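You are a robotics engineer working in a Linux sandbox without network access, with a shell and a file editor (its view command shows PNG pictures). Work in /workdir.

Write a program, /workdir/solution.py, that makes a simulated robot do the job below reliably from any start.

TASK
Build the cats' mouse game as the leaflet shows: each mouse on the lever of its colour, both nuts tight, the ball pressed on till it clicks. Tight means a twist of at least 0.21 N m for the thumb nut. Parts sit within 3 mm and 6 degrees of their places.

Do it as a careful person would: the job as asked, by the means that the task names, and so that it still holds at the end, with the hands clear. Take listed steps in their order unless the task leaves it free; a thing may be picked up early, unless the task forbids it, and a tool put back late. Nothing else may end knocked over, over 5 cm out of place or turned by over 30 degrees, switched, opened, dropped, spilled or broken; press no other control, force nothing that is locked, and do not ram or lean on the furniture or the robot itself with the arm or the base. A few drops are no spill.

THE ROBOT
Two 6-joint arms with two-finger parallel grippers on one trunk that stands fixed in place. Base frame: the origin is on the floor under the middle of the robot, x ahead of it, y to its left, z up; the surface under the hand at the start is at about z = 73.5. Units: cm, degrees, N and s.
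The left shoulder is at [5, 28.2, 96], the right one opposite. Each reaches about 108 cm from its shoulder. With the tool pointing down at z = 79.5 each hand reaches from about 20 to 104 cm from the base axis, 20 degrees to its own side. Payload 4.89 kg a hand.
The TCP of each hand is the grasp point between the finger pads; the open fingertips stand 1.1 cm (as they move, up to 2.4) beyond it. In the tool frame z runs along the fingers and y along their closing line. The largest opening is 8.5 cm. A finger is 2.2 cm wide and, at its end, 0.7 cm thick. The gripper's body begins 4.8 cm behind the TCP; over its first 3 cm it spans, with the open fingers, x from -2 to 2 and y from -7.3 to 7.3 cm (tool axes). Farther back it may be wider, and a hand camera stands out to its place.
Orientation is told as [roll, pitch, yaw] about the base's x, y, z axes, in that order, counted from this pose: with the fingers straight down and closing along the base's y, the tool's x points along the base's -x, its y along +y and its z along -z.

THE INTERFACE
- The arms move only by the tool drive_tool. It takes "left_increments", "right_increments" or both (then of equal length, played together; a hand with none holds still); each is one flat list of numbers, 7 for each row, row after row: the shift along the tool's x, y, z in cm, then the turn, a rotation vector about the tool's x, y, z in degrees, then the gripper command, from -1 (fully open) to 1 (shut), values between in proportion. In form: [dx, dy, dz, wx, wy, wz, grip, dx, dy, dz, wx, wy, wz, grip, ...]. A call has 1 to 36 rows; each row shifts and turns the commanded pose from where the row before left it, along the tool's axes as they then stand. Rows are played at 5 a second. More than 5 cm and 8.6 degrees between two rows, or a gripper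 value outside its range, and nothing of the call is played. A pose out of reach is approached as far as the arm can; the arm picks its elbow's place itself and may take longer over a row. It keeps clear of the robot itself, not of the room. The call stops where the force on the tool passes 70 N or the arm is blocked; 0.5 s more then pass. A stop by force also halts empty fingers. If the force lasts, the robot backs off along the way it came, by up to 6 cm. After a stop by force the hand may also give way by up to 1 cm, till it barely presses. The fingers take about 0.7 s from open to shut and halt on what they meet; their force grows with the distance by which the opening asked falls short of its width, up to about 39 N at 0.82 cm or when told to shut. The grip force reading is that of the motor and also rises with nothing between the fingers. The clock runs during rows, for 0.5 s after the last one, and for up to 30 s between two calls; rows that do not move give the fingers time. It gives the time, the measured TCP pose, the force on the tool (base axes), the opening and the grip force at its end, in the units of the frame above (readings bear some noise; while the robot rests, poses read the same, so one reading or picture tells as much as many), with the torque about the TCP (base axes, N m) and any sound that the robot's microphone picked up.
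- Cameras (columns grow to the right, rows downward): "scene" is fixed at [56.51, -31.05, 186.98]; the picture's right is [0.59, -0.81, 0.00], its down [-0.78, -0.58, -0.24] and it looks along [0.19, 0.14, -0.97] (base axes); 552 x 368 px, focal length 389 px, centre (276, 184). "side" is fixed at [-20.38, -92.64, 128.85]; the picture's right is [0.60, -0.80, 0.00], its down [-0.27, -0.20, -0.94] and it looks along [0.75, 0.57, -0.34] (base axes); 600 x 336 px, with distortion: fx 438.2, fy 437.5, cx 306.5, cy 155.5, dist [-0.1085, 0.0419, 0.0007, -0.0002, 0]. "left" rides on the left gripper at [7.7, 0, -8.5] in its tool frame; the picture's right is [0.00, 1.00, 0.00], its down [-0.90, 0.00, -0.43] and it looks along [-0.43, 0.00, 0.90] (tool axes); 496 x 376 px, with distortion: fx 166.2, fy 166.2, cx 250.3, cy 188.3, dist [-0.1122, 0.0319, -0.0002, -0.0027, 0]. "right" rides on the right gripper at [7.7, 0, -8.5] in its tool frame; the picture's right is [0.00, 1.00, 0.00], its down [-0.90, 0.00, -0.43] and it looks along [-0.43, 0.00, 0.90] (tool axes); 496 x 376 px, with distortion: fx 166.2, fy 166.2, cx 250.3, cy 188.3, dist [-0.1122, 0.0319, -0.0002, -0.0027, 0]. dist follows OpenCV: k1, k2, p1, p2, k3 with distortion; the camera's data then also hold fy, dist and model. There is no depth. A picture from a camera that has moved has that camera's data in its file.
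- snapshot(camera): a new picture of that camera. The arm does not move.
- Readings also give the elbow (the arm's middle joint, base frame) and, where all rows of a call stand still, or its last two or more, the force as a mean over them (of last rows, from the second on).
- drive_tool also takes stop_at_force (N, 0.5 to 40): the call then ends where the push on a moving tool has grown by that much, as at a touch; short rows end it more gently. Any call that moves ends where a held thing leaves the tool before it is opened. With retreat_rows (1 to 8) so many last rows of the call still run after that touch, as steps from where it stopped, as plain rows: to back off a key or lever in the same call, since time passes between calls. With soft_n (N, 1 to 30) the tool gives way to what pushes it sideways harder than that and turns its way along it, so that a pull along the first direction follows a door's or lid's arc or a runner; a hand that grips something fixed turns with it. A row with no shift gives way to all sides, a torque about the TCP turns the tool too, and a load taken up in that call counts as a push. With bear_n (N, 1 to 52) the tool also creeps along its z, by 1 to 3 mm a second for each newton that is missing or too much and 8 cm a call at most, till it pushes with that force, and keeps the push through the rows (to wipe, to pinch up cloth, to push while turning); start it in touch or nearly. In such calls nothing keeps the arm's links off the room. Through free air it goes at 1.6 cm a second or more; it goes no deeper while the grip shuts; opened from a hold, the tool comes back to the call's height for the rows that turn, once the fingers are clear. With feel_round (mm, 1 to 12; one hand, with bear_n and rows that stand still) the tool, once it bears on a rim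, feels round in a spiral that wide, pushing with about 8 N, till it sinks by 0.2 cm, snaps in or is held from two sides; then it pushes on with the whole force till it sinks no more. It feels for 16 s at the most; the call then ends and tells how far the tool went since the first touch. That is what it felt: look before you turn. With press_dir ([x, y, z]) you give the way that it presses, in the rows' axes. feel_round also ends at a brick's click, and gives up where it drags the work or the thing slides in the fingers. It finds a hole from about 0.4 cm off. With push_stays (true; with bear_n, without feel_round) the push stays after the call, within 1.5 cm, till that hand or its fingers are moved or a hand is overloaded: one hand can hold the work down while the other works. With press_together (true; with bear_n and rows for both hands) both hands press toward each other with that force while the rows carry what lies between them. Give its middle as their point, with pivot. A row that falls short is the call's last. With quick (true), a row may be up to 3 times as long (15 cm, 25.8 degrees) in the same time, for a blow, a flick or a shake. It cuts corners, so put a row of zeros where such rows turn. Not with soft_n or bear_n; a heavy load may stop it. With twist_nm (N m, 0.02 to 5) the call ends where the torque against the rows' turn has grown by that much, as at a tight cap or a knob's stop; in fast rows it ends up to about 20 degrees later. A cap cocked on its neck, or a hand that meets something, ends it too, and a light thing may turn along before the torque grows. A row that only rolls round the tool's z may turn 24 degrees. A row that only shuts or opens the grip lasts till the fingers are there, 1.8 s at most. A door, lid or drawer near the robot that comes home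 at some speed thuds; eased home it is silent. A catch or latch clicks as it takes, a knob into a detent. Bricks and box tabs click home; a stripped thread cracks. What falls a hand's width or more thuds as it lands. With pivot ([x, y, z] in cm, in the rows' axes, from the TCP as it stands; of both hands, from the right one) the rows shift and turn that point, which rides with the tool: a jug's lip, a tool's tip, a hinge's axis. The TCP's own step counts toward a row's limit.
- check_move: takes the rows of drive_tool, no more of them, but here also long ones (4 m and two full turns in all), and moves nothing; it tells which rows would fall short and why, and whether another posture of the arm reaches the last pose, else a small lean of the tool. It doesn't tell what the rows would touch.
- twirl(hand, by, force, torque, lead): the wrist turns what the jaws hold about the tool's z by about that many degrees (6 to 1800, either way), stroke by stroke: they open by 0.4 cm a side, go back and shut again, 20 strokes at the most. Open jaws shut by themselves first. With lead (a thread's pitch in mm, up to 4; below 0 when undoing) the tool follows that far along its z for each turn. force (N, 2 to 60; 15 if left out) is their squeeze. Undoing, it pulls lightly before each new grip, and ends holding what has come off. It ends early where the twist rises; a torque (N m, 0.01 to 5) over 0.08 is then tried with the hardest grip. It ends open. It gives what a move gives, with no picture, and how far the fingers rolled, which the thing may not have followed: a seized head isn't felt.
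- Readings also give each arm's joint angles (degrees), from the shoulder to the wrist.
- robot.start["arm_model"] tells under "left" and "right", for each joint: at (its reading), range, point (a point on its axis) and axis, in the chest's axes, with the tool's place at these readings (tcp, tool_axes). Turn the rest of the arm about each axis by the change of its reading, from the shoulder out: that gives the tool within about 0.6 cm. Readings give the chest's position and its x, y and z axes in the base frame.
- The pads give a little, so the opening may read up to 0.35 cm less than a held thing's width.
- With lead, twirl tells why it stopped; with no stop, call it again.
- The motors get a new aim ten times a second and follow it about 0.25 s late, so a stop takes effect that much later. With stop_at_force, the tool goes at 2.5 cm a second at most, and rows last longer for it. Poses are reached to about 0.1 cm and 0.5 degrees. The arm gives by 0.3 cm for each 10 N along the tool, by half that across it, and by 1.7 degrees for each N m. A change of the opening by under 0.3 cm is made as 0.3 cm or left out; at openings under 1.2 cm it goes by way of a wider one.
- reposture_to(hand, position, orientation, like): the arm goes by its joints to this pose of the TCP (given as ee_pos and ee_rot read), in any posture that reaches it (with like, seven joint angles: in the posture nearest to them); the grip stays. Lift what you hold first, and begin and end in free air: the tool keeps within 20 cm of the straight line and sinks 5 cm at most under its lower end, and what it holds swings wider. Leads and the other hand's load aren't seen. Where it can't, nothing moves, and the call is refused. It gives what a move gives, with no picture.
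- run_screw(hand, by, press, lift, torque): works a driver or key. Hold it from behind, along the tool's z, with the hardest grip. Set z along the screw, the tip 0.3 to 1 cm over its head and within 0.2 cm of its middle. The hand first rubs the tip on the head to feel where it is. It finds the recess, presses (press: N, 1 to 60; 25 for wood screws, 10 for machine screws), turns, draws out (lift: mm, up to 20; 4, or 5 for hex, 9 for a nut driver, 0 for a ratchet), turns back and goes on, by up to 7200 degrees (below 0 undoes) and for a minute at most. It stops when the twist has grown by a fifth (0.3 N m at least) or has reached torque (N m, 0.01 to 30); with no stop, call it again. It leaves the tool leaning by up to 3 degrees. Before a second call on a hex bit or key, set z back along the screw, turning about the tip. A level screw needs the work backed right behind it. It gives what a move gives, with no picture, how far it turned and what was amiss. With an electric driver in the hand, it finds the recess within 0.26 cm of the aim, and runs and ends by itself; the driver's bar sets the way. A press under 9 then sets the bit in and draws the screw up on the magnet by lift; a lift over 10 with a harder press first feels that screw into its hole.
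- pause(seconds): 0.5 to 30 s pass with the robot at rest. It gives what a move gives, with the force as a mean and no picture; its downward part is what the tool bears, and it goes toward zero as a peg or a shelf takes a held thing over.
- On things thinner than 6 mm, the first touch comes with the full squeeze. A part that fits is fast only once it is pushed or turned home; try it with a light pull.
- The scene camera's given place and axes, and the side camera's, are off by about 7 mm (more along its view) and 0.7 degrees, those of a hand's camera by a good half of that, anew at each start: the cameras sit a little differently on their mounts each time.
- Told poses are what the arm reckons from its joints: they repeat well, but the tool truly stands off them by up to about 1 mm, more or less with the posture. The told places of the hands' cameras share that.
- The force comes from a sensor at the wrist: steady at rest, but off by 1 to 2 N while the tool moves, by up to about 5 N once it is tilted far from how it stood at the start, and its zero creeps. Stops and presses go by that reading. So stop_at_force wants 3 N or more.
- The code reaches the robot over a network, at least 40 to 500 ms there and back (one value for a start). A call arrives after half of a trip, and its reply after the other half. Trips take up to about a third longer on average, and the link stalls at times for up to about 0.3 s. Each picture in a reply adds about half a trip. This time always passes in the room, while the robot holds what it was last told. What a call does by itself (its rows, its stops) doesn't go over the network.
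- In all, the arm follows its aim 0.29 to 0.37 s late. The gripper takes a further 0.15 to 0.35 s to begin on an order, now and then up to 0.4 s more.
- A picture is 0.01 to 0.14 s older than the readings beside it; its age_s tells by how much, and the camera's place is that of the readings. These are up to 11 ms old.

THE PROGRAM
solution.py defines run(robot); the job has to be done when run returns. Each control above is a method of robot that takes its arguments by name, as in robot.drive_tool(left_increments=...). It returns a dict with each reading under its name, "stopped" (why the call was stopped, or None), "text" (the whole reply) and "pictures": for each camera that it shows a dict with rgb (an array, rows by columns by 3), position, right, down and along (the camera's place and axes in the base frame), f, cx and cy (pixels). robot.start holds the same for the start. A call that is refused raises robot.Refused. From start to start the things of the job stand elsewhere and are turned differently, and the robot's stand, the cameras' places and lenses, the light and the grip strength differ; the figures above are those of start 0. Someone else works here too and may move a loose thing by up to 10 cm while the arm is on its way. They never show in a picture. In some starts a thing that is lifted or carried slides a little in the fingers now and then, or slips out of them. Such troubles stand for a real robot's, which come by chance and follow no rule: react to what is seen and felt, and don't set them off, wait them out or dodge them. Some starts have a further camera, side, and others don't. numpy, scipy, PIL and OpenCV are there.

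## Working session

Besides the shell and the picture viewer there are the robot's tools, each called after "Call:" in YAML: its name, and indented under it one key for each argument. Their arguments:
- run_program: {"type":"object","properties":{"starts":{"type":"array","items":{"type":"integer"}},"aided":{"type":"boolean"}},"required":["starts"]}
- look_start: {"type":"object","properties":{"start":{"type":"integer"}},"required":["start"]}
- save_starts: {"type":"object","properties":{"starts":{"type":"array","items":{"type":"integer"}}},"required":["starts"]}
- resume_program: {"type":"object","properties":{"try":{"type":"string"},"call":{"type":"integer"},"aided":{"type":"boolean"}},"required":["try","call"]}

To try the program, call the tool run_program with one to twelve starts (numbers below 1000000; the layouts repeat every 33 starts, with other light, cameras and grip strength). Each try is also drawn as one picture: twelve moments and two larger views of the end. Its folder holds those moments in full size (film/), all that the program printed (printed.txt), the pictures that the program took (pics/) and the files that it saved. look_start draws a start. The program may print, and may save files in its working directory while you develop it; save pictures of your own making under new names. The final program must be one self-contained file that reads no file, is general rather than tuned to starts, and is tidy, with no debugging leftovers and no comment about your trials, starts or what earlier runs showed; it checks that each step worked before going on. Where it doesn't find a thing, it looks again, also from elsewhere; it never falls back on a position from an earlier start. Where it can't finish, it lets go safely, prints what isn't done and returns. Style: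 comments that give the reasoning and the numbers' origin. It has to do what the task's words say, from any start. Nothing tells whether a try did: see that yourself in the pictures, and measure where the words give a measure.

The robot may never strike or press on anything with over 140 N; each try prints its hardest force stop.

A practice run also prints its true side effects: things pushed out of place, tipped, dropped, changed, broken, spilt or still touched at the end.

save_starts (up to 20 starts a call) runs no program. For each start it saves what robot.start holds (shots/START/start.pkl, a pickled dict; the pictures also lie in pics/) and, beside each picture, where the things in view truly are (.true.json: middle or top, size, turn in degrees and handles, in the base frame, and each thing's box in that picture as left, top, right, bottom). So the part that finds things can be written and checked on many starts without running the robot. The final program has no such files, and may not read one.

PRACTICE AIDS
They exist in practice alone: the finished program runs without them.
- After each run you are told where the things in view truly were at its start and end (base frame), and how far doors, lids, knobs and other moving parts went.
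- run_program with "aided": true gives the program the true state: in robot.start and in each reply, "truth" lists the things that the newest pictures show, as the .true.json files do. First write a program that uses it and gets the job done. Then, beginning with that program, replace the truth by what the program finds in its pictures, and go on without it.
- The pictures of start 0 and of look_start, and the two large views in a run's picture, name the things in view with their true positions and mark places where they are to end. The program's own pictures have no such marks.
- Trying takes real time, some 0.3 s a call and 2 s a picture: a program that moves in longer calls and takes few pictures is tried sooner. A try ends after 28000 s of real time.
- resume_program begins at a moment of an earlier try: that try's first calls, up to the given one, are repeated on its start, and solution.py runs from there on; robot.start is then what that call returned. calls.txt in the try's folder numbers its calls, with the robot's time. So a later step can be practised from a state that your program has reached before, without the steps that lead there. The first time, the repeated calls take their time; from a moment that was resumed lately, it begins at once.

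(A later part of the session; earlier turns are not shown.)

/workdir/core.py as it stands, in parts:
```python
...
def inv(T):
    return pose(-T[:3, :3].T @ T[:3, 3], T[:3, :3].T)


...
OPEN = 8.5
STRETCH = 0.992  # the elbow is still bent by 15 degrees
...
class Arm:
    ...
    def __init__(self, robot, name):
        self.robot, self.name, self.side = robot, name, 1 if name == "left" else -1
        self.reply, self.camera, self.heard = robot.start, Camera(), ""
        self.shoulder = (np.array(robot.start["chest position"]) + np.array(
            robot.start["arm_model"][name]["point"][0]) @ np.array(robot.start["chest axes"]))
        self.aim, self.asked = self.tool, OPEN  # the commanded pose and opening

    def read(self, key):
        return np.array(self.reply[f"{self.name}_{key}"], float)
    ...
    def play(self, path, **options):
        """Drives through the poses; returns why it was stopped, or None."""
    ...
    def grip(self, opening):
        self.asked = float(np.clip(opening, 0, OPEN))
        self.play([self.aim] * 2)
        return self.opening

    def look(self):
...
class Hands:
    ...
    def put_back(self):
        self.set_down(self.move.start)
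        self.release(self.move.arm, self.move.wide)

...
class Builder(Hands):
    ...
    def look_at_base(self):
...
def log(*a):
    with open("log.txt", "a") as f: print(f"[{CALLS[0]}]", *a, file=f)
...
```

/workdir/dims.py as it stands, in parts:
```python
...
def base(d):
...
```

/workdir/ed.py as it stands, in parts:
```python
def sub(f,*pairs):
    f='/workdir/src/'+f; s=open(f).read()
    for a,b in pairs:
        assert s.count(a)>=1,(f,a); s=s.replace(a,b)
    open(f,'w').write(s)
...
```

```bash
cd /workdir && cat src/60_plan.py src/65_steps.py src/70_hands.py
```

```text
# ----------------------------------------------------------------------------------------------
# Planning: which hand takes a part how, so that it can also put it where it is to go.
# ----------------------------------------------------------------------------------------------

RISE = 5.0  # this far over its hold on a loose part the hand is clear of it


def surface(corners, step):
    """Points about a step apart all over a convex solid."""
    points = [corners]
    for a, b, c in corners[ConvexHull(corners).simplices]:
        n = int(max(np.linalg.norm(v) for v in (a - b, b - c, c - a)) / step * 1.5) + 1
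        points.append([(i * a + j * b + (n - i - j) * c) / n
                       for i in range(n + 1) for j in range(n + 1 - i)])
    points = np.vstack(points)
    kept = np.unique(np.round(points / step), axis=0, return_index=True)[1]
    return np.r_[corners, points[kept]]


@lru_cache(maxsize=None)
def hand_points(opening):
    """Points on the fingers, and on the rest of the hand."""
    solids = gripper(opening).corners + HAND_BACK.corners
    return (np.vstack([surface(c, 0.35) for c in solids[:2]]),
            np.vstack([surface(c, 1.0) for c in solids[2:]]))


class Ground:
    """The height of everything, seen from above. A hand that is clear of it can go straight up."""

    CELL, LOW, HIGH = 0.2, np.array((36, -96)), np.array((128, 92))

    def __init__(self, scene, *but, extra=()):
        self.grid = np.moveaxis(np.mgrid[self.LOW[0]:self.HIGH[0]:self.CELL,
                                         self.LOW[1]:self.HIGH[1]:self.CELL, 0:1], 0, -1)[:, :, 0]
        # The leaflet, the tallest thing at the back, is 27 high.
        self.top = np.where(scene.at_back(self.grid), TABLE + 28, scene.floor(self.grid))
        self.top[scene.at_cabinet(self.grid)] = 250
        self.top, self.widened = self.top.astype(np.float32), {}
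        for body in (*scene.bodies(*but), *extra):
            if not body.held:
                self.add(body)

    def cells(self, points):
        cells = np.round((points[..., :2] - self.LOW) / self.CELL).astype(int)
        return tuple(np.moveaxis(np.clip(cells, 0, np.array(self.top.shape) - 1), -1, 0))

    def add(self, body):
        for (planes, _, _), corners in zip(body.shape.solids, body.shape.corners):
            i, j = self.cells(apply(body.T, corners))
            window = np.s_[i.min():i.max() + 1, j.min():j.max() + 1]
            normals = planes[:, :3] @ body.T[:3, :3].T
            room = 0.05 - planes[:, 3] - (self.grid[window] - body.T[:3, 3]) @ normals.T
            limit = room / (normals[:, 2] + 1e-9)
            rising = normals[:, 2] + 1e-9 > 0
            top, bottom = limit[..., rising].min(-1), limit[..., ~rising].max(-1)
            self.top[window] = np.maximum(self.top[window], np.where(top > bottom, top - 0.05, 0))

    def highest(self, points, within):
        if within not in self.widened:
            size = 2 * round(abs(within) / self.CELL) + 1
            form = cv2.getStructuringElement(cv2.MORPH_ELLIPSE if size < 12 else cv2.MORPH_RECT,
                                             (size, size))
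            self.widened[within] = (cv2.dilate if within > 0 else cv2.erode)(self.top, form)
        return self.widened[within][self.cells(points)]

    def gap(self, points, within):
        """How far the points can sink before they meet what lies within that distance of them."""
        return np.min(points[:, 2] - self.highest(points, within))

    def room(self, arm, tool, opening, wary=0.0):
        """How far the hand can sink, keeping 0.1 cm under the fingers and 0.6 under the rest."""
        fingers, rest = hand_points(round(opening, 1))
        return min(self.gap(apply(tool, fingers), 0.2 + wary) - 0.1,
                   self.gap(apply(tool, rest), 0.8 + wary) - 0.6,
                   self.gap(np.array(arm.posture(tool)[2]), 5) - 5.5)


@lru_cache(maxsize=None)
def grips_of(kind):
    """Tool poses in the part's frame, with the widths there and a cost for a hold that is
    shallow or far from the middle."""
    tools, widths, costs = [], [], []
    for point, closing, width in kind.grips:
        for side in (closing, -closing):
            for tilt in range(-120, 121, 5):
                along = turn(side, tilt) @ -Z
                R = np.array([np.cross(side, along), side, along]).T
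                for depth in kind.depths:
                    tools.append(pose(point - (finger_reach(width) - depth) * along, R))
                    widths.append(width)
                    costs.append(0.8 * (max(kind.depths) - depth) / np.ptp(kind.depths)
                                 + 0.4 * np.linalg.norm(np.subtract(point, kind.grips[0][0])))
    return np.array(tools), np.array(widths), np.array(costs)


class Holds:
    """The ways in which the hands can hold a part at one of some poses, and rise from there."""

    def __init__(self, arms, kind, poses, ground, rise=RISE, steepest=56):
        self.arms, self.ground, self.checked = arms, ground, {}
        self.grips, self.widths, _ = grips_of(kind)
        self.poses = np.reshape(np.array(poses)[:, None] @ kind.same, (-1, 4, 4))
        self.tools = self.poses[:, None] @ self.grips
        tilt = np.degrees(np.arccos(np.clip(-self.tools[..., 2, 2], -1, 1)))
        yaw = np.degrees(np.arctan2(-self.tools[..., 0, 1], self.tools[..., 1, 1]))
        # Fingers close level, or nearly so, or the lower one would have to get under the part.
        usable = (tilt <= steepest) & (abs(self.tools[..., 2, 1]) < 0.26) & (abs(yaw) < 170)
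        tools = self.tools[usable]
        raised = tools + pose(rise * Z) - np.eye(4)
        self.costs = np.full((len(arms), *usable.shape), np.inf)
        for costs, arm in zip(self.costs, arms):
            stretch, roll, _ = arm.posture(tools)
            stretch = np.maximum(stretch, arm.posture(raised)[0])
            cost = (tilt[usable] / 40 + (roll / 150) ** 2 + 25 * np.maximum(stretch - 0.965, 0)
                    + 6 * abs(tools[:, 2, 1]))
            costs[usable] = np.where((stretch < STRETCH) & (abs(roll) < 160), cost, np.inf)
        self.bounds = self.costs.min(1)

    def hands(self):
        """The arms that have any hold here."""
        return [arm for a, arm in enumerate(self.arms)
                if any(self.best(a, g)[0] < np.inf for g in np.argsort(self.bounds[a]))]

    def best(self, a, g):
        """For arm a and grip g: the cost, the part's pose and the opening to come or go with."""
        if (a, g) not in self.checked:
            best, arm, width = (np.inf, None, None), self.arms[a], self.widths[g]
            for k in np.argsort(self.costs[a, :, g]):
                cost, tool = self.costs[a, k, g], self.tools[k, g]
                if cost >= best[0]:
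                    break
                if self.ground.room(arm, tool, width) < 0:
                    continue
                for spare, wary, penalty in (1.6, 0.4, 0), (1.2, 0, 0.4), (0.6, 0, 1.0):
                    if (cost + penalty < best[0]
                            and self.ground.room(arm, tool, width + spare, wary) >= 0):
                        best = cost + penalty, self.poses[k], width + spare
            self.checked[a, g] = best
        return self.checked[a, g]


Move = namedtuple("Move", "cost arm grip width start wide goal release")


def plan_move(kind, take, put):
    """The cheapest move from one Holds to another, or None."""
    shallow = grips_of(kind)[2]
    bounds, best = take.bounds + put.bounds + shallow, None
    for a, g in zip(*np.unravel_index(np.argsort(bounds, axis=None), bounds.shape)):
        if bounds[a, g] >= (best.cost if best else np.inf):
            break
        end = put.best(a, g)
        if end[0] < np.inf:
            start = take.best(a, g)
            cost = start[0] + end[0] + shallow[g]
            if cost < (best.cost if best else np.inf):
                best = Move(cost, take.arms[a], take.grips[g], take.widths[g], *start[1:], *end[1:])
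    return best


def free_spots(scene, ground, part, rest):
    """For each spot where the part can rest so: its poses there, and how crowded they are."""
    spots = scene.board.T[:3, 3] + np.mgrid[-20:18:2.0, -64:65:2.0, 0:1].reshape(3, -1).T
    spots[:, 2] = scene.floor(spots)
    poses = np.array([pose(rot=turn(Z, yaw)) @ rest for yaw in part.kind.yaws(rest, 15)])
    crowding = []
    for T in poses:
        points = apply(T, part.shape.cloud[::3]) + spots[:, None]
        free = ((ground.highest(points, 1.6).max(1) < spots[:, 2] + 0.1)
                & (ground.highest(points, -1.0).min(1) > spots[:, 2] - 0.1)
                & (ground.highest(points, -3.0).min(1) > TABLE - 0.1))
        crowded = sum(ground.highest(points, r).max(1) > BOARD + 0.3 for r in (3, 4.5, 6))
        crowding.append(np.where(free, crowded, np.inf))
    return [(pose(spot) @ poses[row == row.min()], row.min())
            for spot, row in zip(spots, np.transpose(crowding)) if row.min() < np.inf]


def plan_rest(scene, ground, part, take, onward=None):
    """The best move that stands the part upright on a free spot, if at all possible on one from
    which it can go on to the Holds `onward`; failing that, one that lays it there on its side."""
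    for rest, _ in part.kind.rests[:2]:
        move = plan_spot(scene, ground, part, rest, take, onward)
        if move:
            return move
        onward = None
    return None


def plan_spot(scene, ground, part, rest, take, onward):
    spots, crews = free_spots(scene, ground, part, rest), [h.hands() for h in (take, onward) if h]
    if not spots or not all(crews):
        return None
    places = np.array([poses[0][:3, 3] for poses, _ in spots])
    aim = np.mean([h.poses[0, :3, 3] for h in (take, onward) if h], axis=0)
    drawback = np.linalg.norm(places - aim, axis=1) / 30 + [0.8 * crowded for _, crowded in spots]
    # The spots are tried in the order of a rough guess, with the hand straight down on them.
    tools = np.array([pose(place + 3 * Z, DOWN) for place in places])
    guess = drawback + sum(25 * np.maximum(np.min([arm.posture(tools)[0] for arm in crew], 0), 0.96)
                           for crew in crews)
    best = None
    for count in range(20):
        k = np.argmin(guess)
        guess += 1.5 * (np.linalg.norm(places - places[k], axis=1) < 7)
        move = plan_move(part.kind, take, Holds(take.arms, part.kind, spots[k][0], ground))
        if move:
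            cost = move.cost + drawback[k]
            if onward:
                then = plan_move(part.kind, Holds(take.arms, part.kind, [move.goal], ground), onward)
                cost += 2 * then.cost if then else 50
            if not best or cost < best.cost:
                best = move._replace(cost=cost)
        if count > 3 and best and best.cost < 50:
            break
    return best
# ----------------------------------------------------------------------------------------------
# The leaflet's steps 2 to 10.
# ----------------------------------------------------------------------------------------------

# at: the part's origin on the base; entry: how far above that it first meets its peg or slot.
Step = namedtuple("Step", "sort colour at entry")

STEPS = [
    *(Step("lever", colour, (AXLE_X + 1.3, y, 2.82), 1.9) for colour, y in LANES.items()),
    Step("keeper", "brown", (AXLE_X, MIDDLE, 5.3), 1.5),
    *(Step("mouse", colour, (STUD_X, y, 4.02), 1.5) for colour, y in LANES.items()),
    *(Step("block", "white", (STUD_X, y, 4.18), 7.8) for y in ENDS),
    Step("wall", "white", (WALL_X, MIDDLE, 4.18), 0.8),
    Step("lid", "cheese", (STUD_X, MIDDLE, 7.58), 2.25),
    *(Step("nut", "brass", (STUD_X, y, 9.18), 1.0) for y in ENDS),
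    *(Step("drum", colour, (*POST, 3.4 + 4 * k), 17.4 - 4 * k)
      for k, colour in enumerate(("beige", "teal", "beige", "teal"))),
    Step("ball", "pink", (*POST, 20.5), 1.2),
]


# ----------------------------------------------------------------------------------------------
# Handling: looking, taking and setting down.
# ----------------------------------------------------------------------------------------------

TOUCH = 4  # N; the force reading is off by 1 to 2 N while the tool moves


class Setback(Exception):
    """Something did not go as planned, and the step is to be tried again."""


class Hands:
    def __init__(self, robot):
        self.robot, self.scene = robot, Scene()
        self.arms = [Arm(robot, "left"), Arm(robot, "right")]
        # The part in the working hand, the move that it was taken for, and its width in the grip.
        self.held, self.move, self.width = None, None, 0

    def nearest(self, point):
        return min(self.arms, key=lambda arm: arm.posture(pose(point, DOWN))[0])

    def park(self, arm):
        """Beside the robot and short of the table, the hand is out of the other one's way."""
        home = tool_pose((48, 46 * arm.side, 106))
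        if apart(arm.aim, home)[0] > 2:
            self.fly(arm, home)

    def travel(self, arm, goal):
        self.park(next(other for other in self.arms if other is not arm))
        self.fly(arm, goal)

    def fly(self, arm, goal):
        """Goes up, across and down, no higher than need be: what slips out shall not fall far."""
        if self.scene.base.T is None:  # the first looks are all taken from above the post's height
            arm.go(goal, goal)
            return
        ground = Ground(self.scene)
        points = np.vstack(hand_points(round(max(arm.asked, arm.opening), 1)))[::3]
        if self.held:
            points = np.r_[points, apply(self.held.T, self.held.shape.cloud)]

        def spare(T):
            """A loose part may be anywhere by now, and none is taller than 5.6."""
            spots = apply(T, points)
            return min(ground.gap(spots, 2.4) - 1, spots[:, 2].min() - BOARD - 6.6,
                       ground.gap(np.array(arm.posture(T)[2]), 5) - 6)

        direct = [arm.aim, *line(arm.aim, goal, 4.0)]
        for height in np.arange(BOARD + 7, BOARD + 45, 1.5):
            across = [arm.within_reach(shifted(T, max(height - T[2, 3], 0) * Z)) for T in direct]
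            if all(spare(T) > 0 for T in across):
                break
        # The arm lags and would cut the corners, so it waits there.
        up, down = ([arm.within_reach(T) for T in line(a, b, 3.0)] if apart(a, b)[0] > 0.5 else []
                    for a, b in ((arm.aim, across[0]), (across[-1], goal)))
        stopped = arm.go(*up, *up[-1:], *across, *across[-1:] * bool(down), *down, step=4.9)
        self.check_hold(arm)
        if stopped:
            raise Setback(f"the {arm.name} arm was stopped on its way: {stopped}")

    def check_hold(self, arm):
        if self.held and (abs(arm.opening - self.width) > 0.6
                          or "left the tool" in (arm.reply["stopped"] or "")):
            part, self.held = self.held, None
            part.T, part.held = arm.tool @ part.T, False
            part.T[2, 3] = BOARD + 1
            raise Setback(f"the {part.name} is not in the fingers")

    def look_at(self, arm, point, earlier=(), distance=17, but=None):
        """Takes a picture of the point, from a side that the earlier views leave open."""
        ground, options = Ground(self.scene), []
        covers = [b for b in self.scene.bodies(but, near=point, radius=12) if not b.held]
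        around = point + 1.2 * ring(8) + 0.5 * Z
        sight = turn(X, -8) @ Z  # just ahead of the fingers
        for lean, yaw, more in product((0, 15, 30, 45), range(-120, 121, 30), (0, 5, 11)):
            R = turn(Y, -lean) @ turn(Z, yaw) @ DOWN
            tool = pose(point - R @ apply(MOUNT, (distance + more) * sight), R)
            eye, (stretch, roll, _) = (tool @ MOUNT)[:3, 3], arm.posture(tool)
            parallax = min([50, *(angle(eye - point, v.eye[:3, 3] - point) for v in earlier)])
            cost = more / 8 + lean / 50 - parallax / 15 + apart(tool, arm.aim)[1] / 200
            cost += 3 * sum(hidden(around, eye, b.shape, b.T, 0).mean() for b in covers)
            cost += 500 * max(stretch - STRETCH, 0) + 50 * (abs(roll) > 160)
            options.append((cost, tool))
        tools = [arm.within_reach(tool) for _, tool in sorted(options, key=lambda entry: entry[0])]
        high = arm.within_reach(shifted(tools[0], 20 * Z))
        arm.asked = OPEN
        self.travel(arm, next((T for T in tools if ground.room(arm, T, OPEN, 1.6) > 2
                               and T[2, 3] > BOARD + 7.5), high))
        return arm.look()

    def survey(self):
        """Pictures of all that the arms can reach: a near row leaning forward, then a far one."""
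        views = []
        for arm in self.arms:
            arm.asked = OPEN
            # The forearm runs 13 outboard of the hand, and on the left a tall cabinet stands near.
            outer, inner = (39, 2) if arm.side > 0 else (-62, -14)
            for x, y, z, pitch in [*((68, y, 97, -12) for y in np.linspace(outer, inner, 3)),
                                   *((80, y, 99, 0) for y in np.linspace(inner, outer, 4))]:
                self.travel(arm, tool_pose((x, y, z), (0, pitch, 0)))
                views.append(arm.look())
        return views

    def first_look(self):
        """Finds the base, learns from it how the cameras sit, and finds the parts."""
        views = self.survey()
        if not self.scene.find_base(views):
            self.scene.base.T = None
            raise Setback("the base was not found")
        x, y, _ = self.scene.base.T[:3, 3]
        for arm in self.arms[::-1]:
            for angles in (0, 0, 65), (0, -35, 0), (0, 0, -65):
                place = (min(x - 9, 79), arm.side * max(arm.side * (y + 2), -2), 99)
                self.travel(arm, tool_pose(place, angles))
                views.append(arm.look())
        self.scene.calibrate(views)
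        self.scene.find_parts(views)

    def inspect(self, part):
        """Two close looks from different sides tell just how a loose part lies."""
        for _ in range(3):
            if part.T is None:
                self.scene.find_again(self.survey())
            if part.T is None:
                continue
            point, arm, views = part.centre, self.nearest(part.centre), []
            for _ in range(2):
                views.append(self.look_at(arm, point, views, but=part))
            if self.scene.find_near(part, views) and np.linalg.norm(part.centre - point) < 3:
                if part.sort == "mouse":
                    part.T = facing(part, views)
                return views
        raise Setback(f"the {part.name} was not found")

    def take(self, part, move, views):
        """Takes the part as planned, after a last look from just above it."""
        arm, grip = move.arm, inv(part.T) @ move.start @ move.grip
        views = ([v for v in views if v.camera is arm.camera]
                 or [self.look_at(arm, part.centre, but=part)])
        closing = (part.T @ grip)[:3, 1]
        back = RISE * unit(Z - closing * closing[2])
        arm.asked = move.wide
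        self.travel(arm, shifted(part.T @ grip, back))
        arm.grip(move.wide)
        views.append(arm.look())
        slack = (0.3, 0.3, 0.02, 0.2, 0.2, 3) if part.flat else (0.3, 0.3, 0.3, 4, 4, 4)
        body, _ = self.scene.judge(part, part.T, views, slack, (2, 1.2, 0.8))
        # Only its edges count here: in the hand's shadow the colour is lost.
        merit = self.scene.judge(part, body.T, views[-1:], ARM_SLACK, (1.2,))[0].support
        if part.sort == "mouse" and part.lean < 5:
            body.T = facing(body, views)
        log("take", part.name, arm.name, "angles", angles_of(body.T @ grip), "shift", body.T[:3, 3] - part.T[:3, 3], f"{apart(body.T, part.T)[1]:.1f}deg merit {merit:.2f}")  # DBG
        if merit < 0.5 or apart(body.T, part.T)[0] > 0.6 or apart(body.T, part.T)[1] > 15:
            raise Setback(f"the {part.name} is not where it was")
        tool = body.T @ grip
        arm.go(shifted(tool, back * 0.9))
        stopped = arm.go(tool, step=0.5, stop_at_force=TOUCH)
        if stopped and apart(arm.tool, tool)[0] > 0.25:
            arm.go(shifted(tool, back))
            raise Setback(f"the fingers met something beside the {part.name}")
        # A hard grip would squeeze the ball's bore oval, and then it would not go on its pin.
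        arm.grip(move.width - 0.3 if part.kind.soft else 0)
        log("   width", arm.opening, move.width, "off", (inv(arm.tool) @ tool)[:3, 3], rotvec((inv(arm.tool) @ tool)[:3, :3]), "F", arm.read("ft_force"), stopped)  # DBG
        if abs(move.width - arm.opening) > 0.4:
            arm.grip(move.wide)
            arm.go(shifted(tool, back))
            raise Setback(f"the {part.name} was not gripped as planned")
        # The pads centre the part; along them it is off by as much as the arm fell short.
        part.T = pose((inv(arm.tool) @ tool)[:3, 3] * (1, 0, 1)) @ inv(move.grip)
        self.held, self.move, self.width, part.held = part, move, arm.opening, True
        # What lies on the game may be caught in it, and the game must not come up with it.
        if part is not self.scene.base and self.scene.over_base(tool[:3, 3]) and arm.go(
                shifted(arm.aim, 1.5 * Z), step=0.3, stop_at_force=6):
            self.check_hold(arm)
            arm.go(tool)
            self.release(arm, move.wide)
            raise Setback(f"the {part.name} is caught")

    def release(self, arm, opening, rise=RISE):
        part, self.held = self.held, None
        part.T, part.held = arm.tool @ part.T, False
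        arm.grip(opening)
        arm.go(arm.within_reach(shifted(arm.aim, rise * Z)), step=1.5)

    def set_down(self, place):
        """Lowers the held part till it touches; returns how far over the place that was."""
        arm, tool = self.move.arm, place @ inv(self.held.T)
        self.travel(arm, shifted(tool, RISE * Z))
        arm.go(shifted(tool, -0.6 * Z), step=0.5, stop_at_force=TOUCH)
        self.check_hold(arm)
        log("   set down", arm.tool[:3, 3] - tool[:3, 3], bool(arm.reply["stopped"]))  # DBG
        return arm.tool[2, 3] - tool[2, 3]

    def put_back(self):
        self.set_down(self.move.start)
        self.release(self.move.arm, self.move.wide)

    def shift(self, part, move, views):
        """Moves a part to a free spot."""
        self.take(part, move, views)
        if self.set_down(move.goal) < 1:
            self.release(move.arm, move.release)
        else:  # something has been put there meanwhile
            self.put_back()
            self.scene.find_again(self.survey())

    def holds_on(self, part, keep_clear=(), depth=0):
        """Looks at a loose part; returns the views and the holds on it. If there are none, a
        neighbour that hems it in is moved first."""
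        for _ in range(3):
            views = self.inspect(part)
            take = Holds(self.arms, part.kind, [part.T], Ground(self.scene, part))
            if take.hands():
                return views, take
            cloud = apply(part.T, part.shape.cloud)
            near = [p for p in self.scene.bodies(part, self.scene.base, *keep_clear,
                                                 near=part.centre, radius=10) if p.on_base is None]
            if not near or depth > 1:
                break
            self.put_aside(max(near, key=lambda p: depth_in(cloud, p).max() + 99 * bool(Holds(
                self.arms, part.kind, [part.T], Ground(self.scene, part, p)).hands())),
                (*keep_clear, part), depth + 1)
        raise Setback(f"the fingers have no room at the {part.name}")

    def put_aside(self, part, keep_clear, depth=0):
        views, take = self.holds_on(part, keep_clear, depth)
        move = plan_rest(self.scene, Ground(self.scene, part, extra=keep_clear), part, take)
        if not move:
            raise Setback(f"there is no free spot for the {part.name}")
        self.shift(part, move, views)
```

```bash
cd /workdir && cat src/80_build.py src/99_debug.py; cat build.sh exp.sh
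```

```text
# ----------------------------------------------------------------------------------------------
# Building.
# ----------------------------------------------------------------------------------------------

HOVER = 0.7  # how far over its peg or slot a part is lined up
FIRM = 10  # N; more than feeling round bears with, so that never starts on a part that is sinking
# How far a part may be off where it was taken, and how far it may slide and swing between the pads.
GRIPPED, SLID = (0.06, 0.02, 0.06, 0.3, 0.6, 0.3), (0.5, 0.03, 0.5, 0.5, 8, 0.5)
PITCH = 1.25  # mm, as usual on a stud of 8 mm
TIGHT = 0.3  # N m: the task's 0.21, and room for the error of the wrist's reading


class Builder(Hands):
    def near_place(self):
        """Where the base has to be for a hand to come straight down on the studs and the wall."""
        T = pose((*self.scene.base.T[:2, 3], BOARD))
        far = np.array([pose((x, y, 10), DOWN)
                        for x, y in ((WALL_X, MIDDLE), (STUD_X, ENDS[0]), (STUD_X, ENDS[1]))])
        while np.min([arm.posture(T @ far)[0] for arm in self.arms], 0).max() > 0.977:
            T = shifted(T, -0.25 * X)
        return T

    def look_at_base(self):
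        base, views = self.scene.base, []
        for _ in range(2):
            point = apply(base.T, (0, 2, 3))
            views.append(self.look_at(self.nearest(point), point, views, 24, base))
        if not self.scene.find_base_near(views):
            self.scene.find_again(self.survey())
            raise Setback("the base was not where it had been")
        return views

    def fetch_base(self):
        """Clears the way and draws the base nearer, by one of its bearings."""
        scene, base, goal = self.scene, self.scene.base, self.near_place()
        way = base.T[0, 3] - goal[0, 3]
        if way < 1 and abs(heading(base.T)) < 10:
            return
        lane = Body(Shape().box((-12, 10 + way), (-19.5, 19.5), (-1, 3)), goal)
        built = [part for part in scene.parts if part.on_base is not None]
        for part in scene.bodies(base, *built)[::-1]:
            if depth_in(apply(part.T, part.shape.cloud), lane).max() > 0:
                self.put_aside(part, (lane,))
        views = self.look_at_base()
        move = plan_move(base.kind, Holds(self.arms, base.kind, [base.T], Ground(scene, base)),
                         Holds(self.arms, base.kind, [goal], Ground(scene, base, *built)))
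        if not move:
            raise Setback("the base is out of reach")
        self.take(base, move, views)
        stopped = move.arm.go(goal @ move.grip, step=0.8, stop_at_force=25)
        log("   drag", stopped, move.arm.read("ft_force"))  # DBG
        self.release(move.arm, move.release)
        self.look_at_base()
        if base.T[0, 3] - goal[0, 3] > 1.5:
            raise Setback("the base did not come along")

    def see_with_game(self, views, *trials):
        """Fits the game and the trials to the same pictures, so that the arm's errors drop out."""
        scene = self.scene
        game = scene.fit_game(scene.base.T, (0.3, 0.3, 0.08, 0.2, 0.2, 1), views, (4, 2, 1, 0.6), trials)
        if game.support < 0.45:
            raise Setback("the base is not where it was")
        scene.move_base(game.T)
        return game

    def in_hand(self, view):
        """Where the held part is in the fingers: as it was taken, unless it has slid."""
        part, others = self.held, self.scene.bodies(self.held, near=view.tool[:3, 3], radius=10)
        taken, slid = (Body(part.shape, part.T, slack, True, part) for slack in (GRIPPED, SLID))
        fit([taken], [view], others, (2, 1))
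        fit([slid], [view], others, (8, 5, 3, 2, 1))
        if slid.support > taken.support + 0.08:
            log("   SLID", (slid.T - part.T)[:3, 3], rotvec(slid.T[:3, :3] @ part.T[:3, :3].T), round(taken.support, 2), round(slid.support, 2))  # DBG
            part.T = slid.T
        return Body(part.shape, part.T, GRIPPED, True, part)

    def line_up(self, arm, step, spin):
        """Brings the part just over its seat, first seen from a little higher. Returns the tool
        pose at which it will be home."""
        scene, part, views = self.scene, self.held, []
        seat = scene.base.T @ pose(step.at) @ spin
        first = arm.within_reach(shifted(seat @ inv(part.T), (step.entry + HOVER + 1.5) * Z))
        if step.sort in ("nut", "ball"):  # these must hit best, so the peg is seen from two sides
            aside = -70 if angles_of(first)[2] > -35 else 70
            self.travel(arm, arm.within_reach(turned(first, aside * Z, seat[:3, 3])))
            views.append(arm.look())
        self.travel(arm, first)
        # A mouse's peg is on a lever, and that has some play.
        levers = [p for p in scene.parts if step.sort == "mouse" and p.name == f"{step.colour} lever"]
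        for _ in range(5):
            view, before = arm.look(), part.T
            held = self.in_hand(view)
            views = [*views, view] if part.T is before else [view]
            pegs = [Body(p.shape, p.T, (0.2, 0.2, 0.1, 0.5, 0.5, 1.5), part=p) for p in levers]
            base = self.see_with_game(views, held, *pegs)
            seat = base.T @ pose(step.at) @ spin
            for peg in pegs:
                seat[:2, 3] = apply(peg.T, (6.2, 0, 2))[:2]
            home, up = seat @ inv(held.T), (step.entry + HOVER) * base.T[:3, 2]
            log("   line up", (home[:3, 3] + up - view.true_tool[:3, 3]), rotvec(home[:3, :3] @ view.true_tool[:3, :3].T), "held", (held.T - part.T)[:3, 3], rotvec(held.T[:3, :3] @ part.T[:3, :3].T), "base", round(base.T[2, 3] - BOARD, 2), rotvec(base.T[:3, :3]), "sup", np.array([b.support for b in (base, held, *pegs)]))  # DBG
            if apart(held.T, inv(self.move.grip))[0] > 0.3 or apart(held.T, inv(self.move.grip))[1] > 3:
                if (Ground(scene).room(arm, home, self.move.release) < -0.1 or arm.posture(home)[0] > STRETCH
                        or step.sort == "nut" and angle(home[:3, 2], -Z) > 3):
                    raise Setback(f"the {part.name} has slid too far in the fingers")
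            ends = apply(held.T, part.shape.cloud)
            miss = np.abs(apply(shifted(home, up), ends) - apply(view.true_tool, ends)).max((0)) / (1, 1, 3)
            arm.go(shifted(home, up) @ inv(view.true_tool) @ arm.aim, step=1)
            self.check_hold(arm)
            if miss.max() < 0.25:
                break
        part.T = held.T
        return shifted(arm.aim, -up)

    def lower(self, arm, home):
        """Lowers the part till it touches. Where that is too soon, a firmer push gets it over a
        chamfer or past a rub; if it stays, it bears on a rim, and the hand feels round."""
        down = unit(home[:3, 3] - arm.aim[:3, 3])

        def left():
            return (home[:3, 3] - arm.tool[:3, 3]) @ down

        for _ in range(3):
            for force, pace in (TOUCH, 0.4), (FIRM, 0.2):
                arm.go(shifted(arm.aim, (left() + 0.4) * down), step=pace, stop_at_force=force)
                self.check_hold(arm)
                log("   lower", force, arm.tool[:3, 3] - home[:3, 3], "F", arm.read("ft_force"), "M", arm.read("moment"), bool(arm.reply["stopped"]), *extra(arm.reply)[1:])  # DBG
                if left() < 0.35:
                    return
            arm.play([arm.aim] * 2, bear_n=8, feel_round=3, press_dir=list(down @ arm.aim[:3, :3]))
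            self.check_hold(arm)
            log("   feel", arm.tool[:3, 3] - home[:3, 3], "F", arm.read("ft_force"), [x[:90] for x in extra(arm.reply)])  # DBG
            if left() < 0.35:
                return
        raise Setback(f"the {self.held.name} does not go in")

    def start_thread(self, arm, home):
        """Sets the nut on its stud and turns it with a light push. The thread takes it from up to
        0.15 off; then it stands 0.6 over its seat, else 1.1, and a spot beside is tried."""
        for offset in (0 * X, *0.17 * ring(6)):
            arm.go(shifted(home, offset + 1.6 * Z), shifted(home, offset + 1.5 * Z))
            arm.go(shifted(home, offset + 0.3 * Z), step=0.2, stop_at_force=TOUCH)
            touch = arm.tool[2, 3] - home[2, 3]  # DBG
            arm.go(turned(arm.aim, -150 * Z, arm.aim[:3, 3]), bear_n=5)
            self.check_hold(arm)
            log("   thread", offset, round(touch, 2), arm.tool[:3, 3] - home[:3, 3])  # DBG
            if arm.tool[2, 3] - home[2, 3] < 0.85:
                return
            arm.go(shifted(arm.aim, 0.6 * Z))
        raise Setback("a nut does not take its thread")

    def tighten(self, arm, home):
        """Twirls the nut down, some six turns, till the twist is reached with it on the lid."""
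        nut, grip = self.held, self.held.T
        self.release(arm, self.width + 0.8, 0)
        for _ in range(5):
            arm.go(pose(arm.aim[:3, 3], home[:3, :3]))
            seen = Body(nut.shape, pose(nut.T[:3, 3]), (0.2, 0.2, 0.3, 2, 2, 2), part=nut)
            base = self.see_with_game([arm.look()], seen)
            log("   nut", (inv(base.T) @ seen.T)[:3, 3], round(seen.support, 2), (seen.T - arm.tool @ grip)[:3, 3])  # DBG
            if seen.support < 0.55:
                break
            arm.go(shifted(arm.aim, (seen.T - arm.tool)[:3, 3] * (1, 1, 0)))
            arm.note(self.robot.twirl(hand=arm.name, by=1800, lead=PITCH, torque=TIGHT), arm.aim)
            log("   twirl", arm.tool[:3, 3] - home[:3, 3], angles_of(arm.tool), extra(arm.reply))  # DBG
            nut.T, stopped = arm.tool @ grip, arm.reply["stopped"] or ""
            arm.grip(self.width + 0.8)
            if "torque" in stopped:
                if arm.tool[2, 3] - home[2, 3] < 0.35:
                    arm.go(pose(arm.aim[:3, 3], home[:3, :3]))
                    return
                # Tight too soon, so it sits askew: back off and let the thread take anew.
                arm.go(pose(arm.aim[:3, 3], turn(Z, -150) @ home[:3, :3]))
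                arm.note(self.robot.twirl(hand=arm.name, by=-300, lead=-PITCH), arm.aim)
                arm.grip(self.width + 0.8)
        arm.go(shifted(arm.aim, RISE * Z), step=1.5)
        raise Setback("a nut did not get tight")

    def slip_on(self, arm, home):
        """Lowers the ball over its pin. The grip is too light to feel by, but where the pin misses,
        the ball tips or slides in the fingers, and the camera sees that."""
        ball, arm.heard = self.held, ""
        arm.go(shifted(home, 0.4 * (arm.aim - home)[:3, 3] / (arm.aim - home)[2, 3]), step=0.15)
        view = arm.look()
        seen = Body(ball.shape, ball.T, SLID, True, ball)
        fit([seen], [view], (), (5, 3, 2, 1))
        slid, tipped = apart(ball.T, seen.T)
        log("   slip on", (seen.T - ball.T)[:3, 3], rotvec(seen.T[:3, :3] @ ball.T[:3, :3].T), round(seen.support, 2))  # DBG
        if slid > 0.4 or tipped > 6:
            ball.T = seen.T
            arm.go(shifted(arm.aim, 2 * Z), step=0.5)
            raise Setback("the ball missed its pin")

    def press_on(self, arm, seat):
        """Presses on the ball's top with the shut fingertips, ever harder till it clicks."""
        arm.grip(0)
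        top = pose(seat[:3, 3] + (2 + finger_reach(0)) * Z, turn(Z, angles_of(arm.aim)[2]) @ DOWN)
        arm.go(shifted(top, 1.6 * Z), step=1.5)
        arm.go(shifted(top, -0.3 * Z), step=0.25, stop_at_force=TOUCH)
        for force in 10, 18, 26, 34, 42, 50:  # push fits take 5 to 45 N
            arm.play([arm.aim] * 5, bear_n=force)
            log("   press", force, arm.tool[:3, 3] - top[:3, 3], arm.read("ft_force"), arm.reply.get("heard"))  # DBG
            clicked = "snap" in arm.heard or "click" in arm.heard
            if clicked:
                break
        arm.go(shifted(top, 3 * Z), step=1)
        arm.grip(OPEN)
        if not clicked:
            raise Setback("the ball did not click")

    def prepare(self, part, step):
        """Returns the move that takes the part to its seat. Where none does so from where it is,
        as it leans, lies or is too far off, it is first stood on a better spot."""
        scene = self.scene
        for _ in range(4):
            views, take = self.holds_on(part)
            ground = Ground(scene, part)
            put = Holds(self.arms, part.kind, [scene.base.T @ pose(step.at)], ground,
                        step.entry + HOVER, 3 if step.sort == "nut" else 56)
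            move = plan_move(part.kind, take, put) if part.flat and part.lean < 5 else None
            log("plan", part.name, part.centre, f"merit {part.merit:.2f} lean {part.lean:.0f} flat {part.flat}", move and round(move.cost, 1))  # DBG
            if move:
                return move, views
            move = plan_rest(scene, ground, part, take, put)
            if not move:
                raise Setback(f"there is no way to bring the {part.name} to its place")
            self.shift(part, move, views)
        raise Setback(f"the {part.name} does not come to stand upright")

    def build_in(self, step):
        scene = self.scene
        self.fetch_base()
        loose = [p for p in scene.parts if p.name == f"{step.colour} {step.sort}" and p.on_base is None]
        part = min(loose, key=lambda p: 999 if p.T is None else
                   np.linalg.norm(p.centre - apply(scene.base.T, step.at)) + 2 * p.lean)
        move, views = self.prepare(part, step)
        self.take(part, move, views)
        arm, spin = move.arm, inv(scene.base.T @ pose(step.at)) @ move.goal
        if step.sort == "nut":  # from this turn of the hand, the strokes keep its camera off the post
            spin = pose(rot=turn(Z, -angles_of(move.goal @ move.grip)[2])) @ spin
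        mark("hover", self, step=step, arm=arm.name, spin=spin)  # DBG
        self.seat(arm, part, step, spin)

    def seat(self, arm, part, step, spin):
        home, place = self.line_up(arm, step, spin), pose(step.at) @ spin
        if step.sort == "nut":
            self.start_thread(arm, home)
            self.tighten(arm, home)
            arm.go(arm.within_reach(shifted(arm.aim, RISE * Z)), step=1.5)
        elif step.sort == "ball":
            self.slip_on(arm, home)
            self.release(arm, self.move.release)
            self.press_on(arm, self.scene.base.T @ place)
        else:
            self.lower(arm, home)
            # The light base goes along with the part where the hand has pushed it aside.
            aside = (arm.tool - home)[:3, 3] * (1, 1, 0)
            self.scene.move_base(shifted(self.scene.base.T, 0.7 * aside))
            self.release(arm, self.move.release, max(RISE, step.entry + HOVER))
        self.check_seat(arm, part, place)

    def check_seat(self, arm, part, place):
        """Sees whether the part has stayed in its place; in doubt, also from two other sides."""
        scene, views = self.scene, [arm.look()]
        for allowed in 0.3, 0.42:
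            body = Body(part.shape, scene.base.T @ place, (0.2, 0.2, 0.1, 1, 1, 1), part=part)
            base = self.see_with_game(views, body)
            seen, cloud = inv(base.T) @ body.T, part.shape.cloud
            off = np.linalg.norm(apply(seen, cloud) - apply(place, cloud), axis=1).max()
            log("   seated", (seen - place)[:3, 3], rotvec(seen[:3, :3] @ place[:3, :3].T), f"off {off:.2f} sup {body.support:.2f} {base.support:.2f} base", base.T[:3, 3], rotvec(base.T[:3, :3]))  # DBG
            if body.support > 0.5 and off < allowed:
                part.on_base = place if part.sort in SNUG else seen
                scene.move_base(base.T)
                return
            while len(views) < 3:
                views.append(self.look_at(arm, part.centre, views, but=part))
        raise Setback(f"the {part.name} does not sit in its place")

    def persist(self, action, *arguments):
        """Does the action; after a setback the hand is emptied and the base is seen anew."""
        for attempt in range(5):
            try:
                if self.held:
                    self.put_back()
                if attempt and self.scene.base.T is not None:
                    self.look_at_base()
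                return action(*arguments)
            except Setback as setback:
                print(f"Setback: {setback}.")
                log("SETBACK", setback)  # DBG
        raise Setback("there were too many setbacks")


def run(robot):
    builder = Builder(robot)
    builder.persist(builder.first_look)
    mark("surveyed", builder)  # DBG
    builder.persist(builder.fetch_base)
    for step in STEPS:
        mark("step", builder, step=step)  # DBG
        builder.persist(builder.build_in, step)


import pickle, time, os, traceback
np.set_printoptions(precision=2, suppress=True, linewidth=250)
CALLS = [0]
LOG = []
def log(*a):
    with open("log.txt", "a") as f: print(f"[{CALLS[0]}]", *a, file=f)
def state_of(b):
    S = b.scene
    return dict(parts=[(p.T, p.held, p.on_base, p.flat, p.merit) for p in (S.base, *S.parts)], board=S.board.T,
                arms=[(a.aim, a.asked, a.camera.error, a.camera.woods) for a in b.arms], width=b.width, calls=CALLS[0],
                move=b.move and tuple(b.move._replace(arm=b.arms.index(b.move.arm))))
def restore(b, st):
    S = b.scene
    for p, v in zip((S.base, *S.parts), st["parts"]):
        p.T, p.held, p.on_base, p.flat, p.merit = v
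        if p.held: b.held = p
    S.board.T, b.width, CALLS[0] = st["board"], st["width"], st["calls"]
    if st.get("move"): m = Move(*st["move"]); b.move = m._replace(arm=b.arms[m.arm])
    for a, v in zip(b.arms, st["arms"]):
        a.aim, a.asked, a.camera.error, a.camera.woods = v
        a.camera.woods = [w for w in a.camera.woods if not np.isnan(w).any()]
MARKS = {}
def mark(name, b, **more):
    st = state_of(b); st.update({k: tuple(v) if isinstance(v, tuple) else v for k, v in more.items()}); st["name"] = name
    MARKS[CALLS[0]] = st
    if name != "hover": log("=====", name, more.get("step", ("", ""))[:2], f"t={max(a.reply['time'] for a in b.arms):.0f}")
    pickle.dump((MARKS, LOG), open("marks.pkl", "wb"))
class Spy:
    def __init__(self, robot):
        self.robot, self.start, self.b = robot, robot.start, None
    def __getattr__(self, name):
        def call(**k):
            r = getattr(self.robot, name)(**k)
            CALLS[0] += 1
            e = {x: y for x, y in r.items() if x not in ("pictures", "text", "truth")}
            if name == "snapshot":
                e["picture"] = {x: y for x, y in r["pictures"][k["camera"]].items() if x != "rgb"}
                e["state"] = state_of(self.b) if self.b else None
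                e["opening"] = [a.opening for a in self.b.arms if a.name == k["camera"]][0]
                e["truth"] = r.get("truth")
                os.makedirs("views", exist_ok=True)
                cv2.imwrite(f"views/{CALLS[0]}.png", np.asarray(r["pictures"][k["camera"]]["rgb"])[:, :, ::-1])
                if e["state"]: e["state"]["arms"] = [(*v[:3], np.median(v[3], 0) if v[3] else None) for v in e["state"]["arms"]]
            elif r["stopped"] or name != "drive_tool": e["text"] = r["text"]
            for x in r:
                if 'leant' in x or 'blocked' in str(r.get('stopped')) and x == 'stopped': log('!!!!', x, r['stopped'])
            LOG.append((CALLS[0], name, {x: y for x, y in k.items()}, e))
            return r
        return call
_init = Hands.__init__
def _spied(self, robot):
    spy = Spy(robot); _init(self, spy); spy.b = self
Hands.__init__ = _spied
_run = run
def guarded(f):
    def run(robot):
        try: f(robot)
        except SystemExit: pass
        except Exception: print(traceback.format_exc()[-700:])
        pickle.dump((MARKS, LOG), open("marks.pkl", "wb"))
    return run
run = guarded(_run)
def resumed(robot, run, call):
    """Builder in the state of the last mark or snapshot up to this call."""
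    M, L = pickle.load(open(f"/workdir/runs/{run}/marks.pkl", "rb"))
    start = pickle.load(open("/workdir/shots/0/start.pkl", "rb"))
    class R:
        def __getattr__(self, name): return getattr(robot, name)
    r = R(); r.start = start
    b = Builder(r)
    if call in M: st = M[call]
    else:
        st = [l for l in L if l[0] <= call and l[1] == "snapshot"][-1][3]["state"]
        st["arms"] = [(*v[:3], [v[3]] * 9) for v in st["arms"]]
    restore(b, st); CALLS[0] = call
    MARKS.update({k: v for k, v in M.items() if k <= call}); LOG.extend(l for l in L if l[0] <= call)
    for a in b.arms:
        a.reply = [l for l in L if l[0] <= call and l[1] != "snapshot"][-1][3]
        if call not in M: a.aim = a.tool
    return b, st
def extra(r):
    return [l for l in r["text"].split("\n") if not l.startswith(("time", "left", "right", "chest", "hardest", "stops so"))]
#!/bin/bash
cd /workdir; cat src/*.py > core.py
#!/bin/bash
# exp.sh file : solution.py = core + experiment
cd /workdir && ./build.sh && cat core.py $1 > solution.py && python3 -m py_compile solution.py && wc -l solution.py
```

```bash
cd /workdir && cat ed.py && python3 - <<'EOF'
from ed import *
sub('50_arm.py',
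('''        self.aim, self.asked = self.tool, OPEN  # the commanded pose and opening
''','''        self.aim, self.asked = self.tool, OPEN  # the commanded pose and opening
        self.shunned = []  # tool poses at which the present step has gone wrong
'''),
('''        self.play([self.aim] * 2)
        return self.opening
''','''        for _ in range(3):  # a thing that shifts between the pads ends the call early
            if not self.play([self.aim] * 2):
                break
        return self.opening
'''))
sub('60_plan.py',
('''                    + 6 * abs(tools[:, 2, 1]))
''','''                    + 6 * abs(tools[:, 2, 1]))
            for T in arm.shunned:
                cost += 1.5 * np.exp(-np.sum(((tools - T)[:, :3] / (0.5, 0.5, 0.5, 3)) ** 2, (1, 2)))
'''))
sub('70_hands.py',
('''        self.held, self.move, self.width = None, None, 0
''','''        self.held, self.move, self.width = None, None, 0
        self.attempt, self.chance = 0, np.random.default_rng(0)
'''),
('''            cost += 500 * max(stretch - STRETCH, 0) + 50 * (abs(roll) > 160)
''','''            cost += 500 * max(stretch - STRETCH, 0) + 50 * (abs(roll) > 160)
            cost += self.chance.uniform(0, min(self.attempt, 2))  # after a setback, from elsewhere
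'''),
('''        arm, grip = move.arm, inv(part.T) @ move.start @ move.grip
''','''        arm, grip = move.arm, inv(part.T) @ move.start @ move.grip
        self.move = move
'''),
('''        self.held, self.move, self.width, part.held = part, move, arm.opening, True
''','''        self.held, self.width, part.held = part, arm.opening, True
'''))
sub('80_build.py',
('''        for attempt in range(5):
            try:
                if self.held:
                    self.put_back()
                if attempt and self.scene.base.T is not None:
                    self.look_at_base()
                return action(*arguments)
            except Setback as setback:
                print(f"Setback: {setback}.")
                log("SETBACK", setback)  # DBG
''','''        for arm in self.arms:
            arm.shunned = []
        for self.attempt in range(6):
            try:
                if self.held:
                    self.put_back()
                self.move = None
                if self.attempt and self.scene.base.T is not None:
                    self.look_at_base()
                return action(*arguments)
            except Setback as setback:
                print(f"Setback: {setback}.")
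                log("SETBACK", setback)  # DBG
                if self.move:
                    self.move.arm.shunned += [T @ self.move.grip for T in (self.move.start, self.move.goal)]
'''))
EOF
./build.sh && cp core.py solution.py && python3 -m py_compile solution.py && nproc && free -g
```

```text
def sub(f,*pairs):
    f='/workdir/src/'+f; s=open(f).read()
    for a,b in pairs:
        assert s.count(a)>=1,(f,a); s=s.replace(a,b)
    open(f,'w').write(s)
def cut(f,start,end,new):
    f='/workdir/src/'+f; s=open(f).read(); i=s.index(start); j=s.index(end,i+1) if end else len(s)
    open(f,'w').write(s[:i]+new+s[j:])
2
               total        used        free      shared  buff/cache   available
Mem:               3           0           3           0           0           3
Swap:              0           0           0
```

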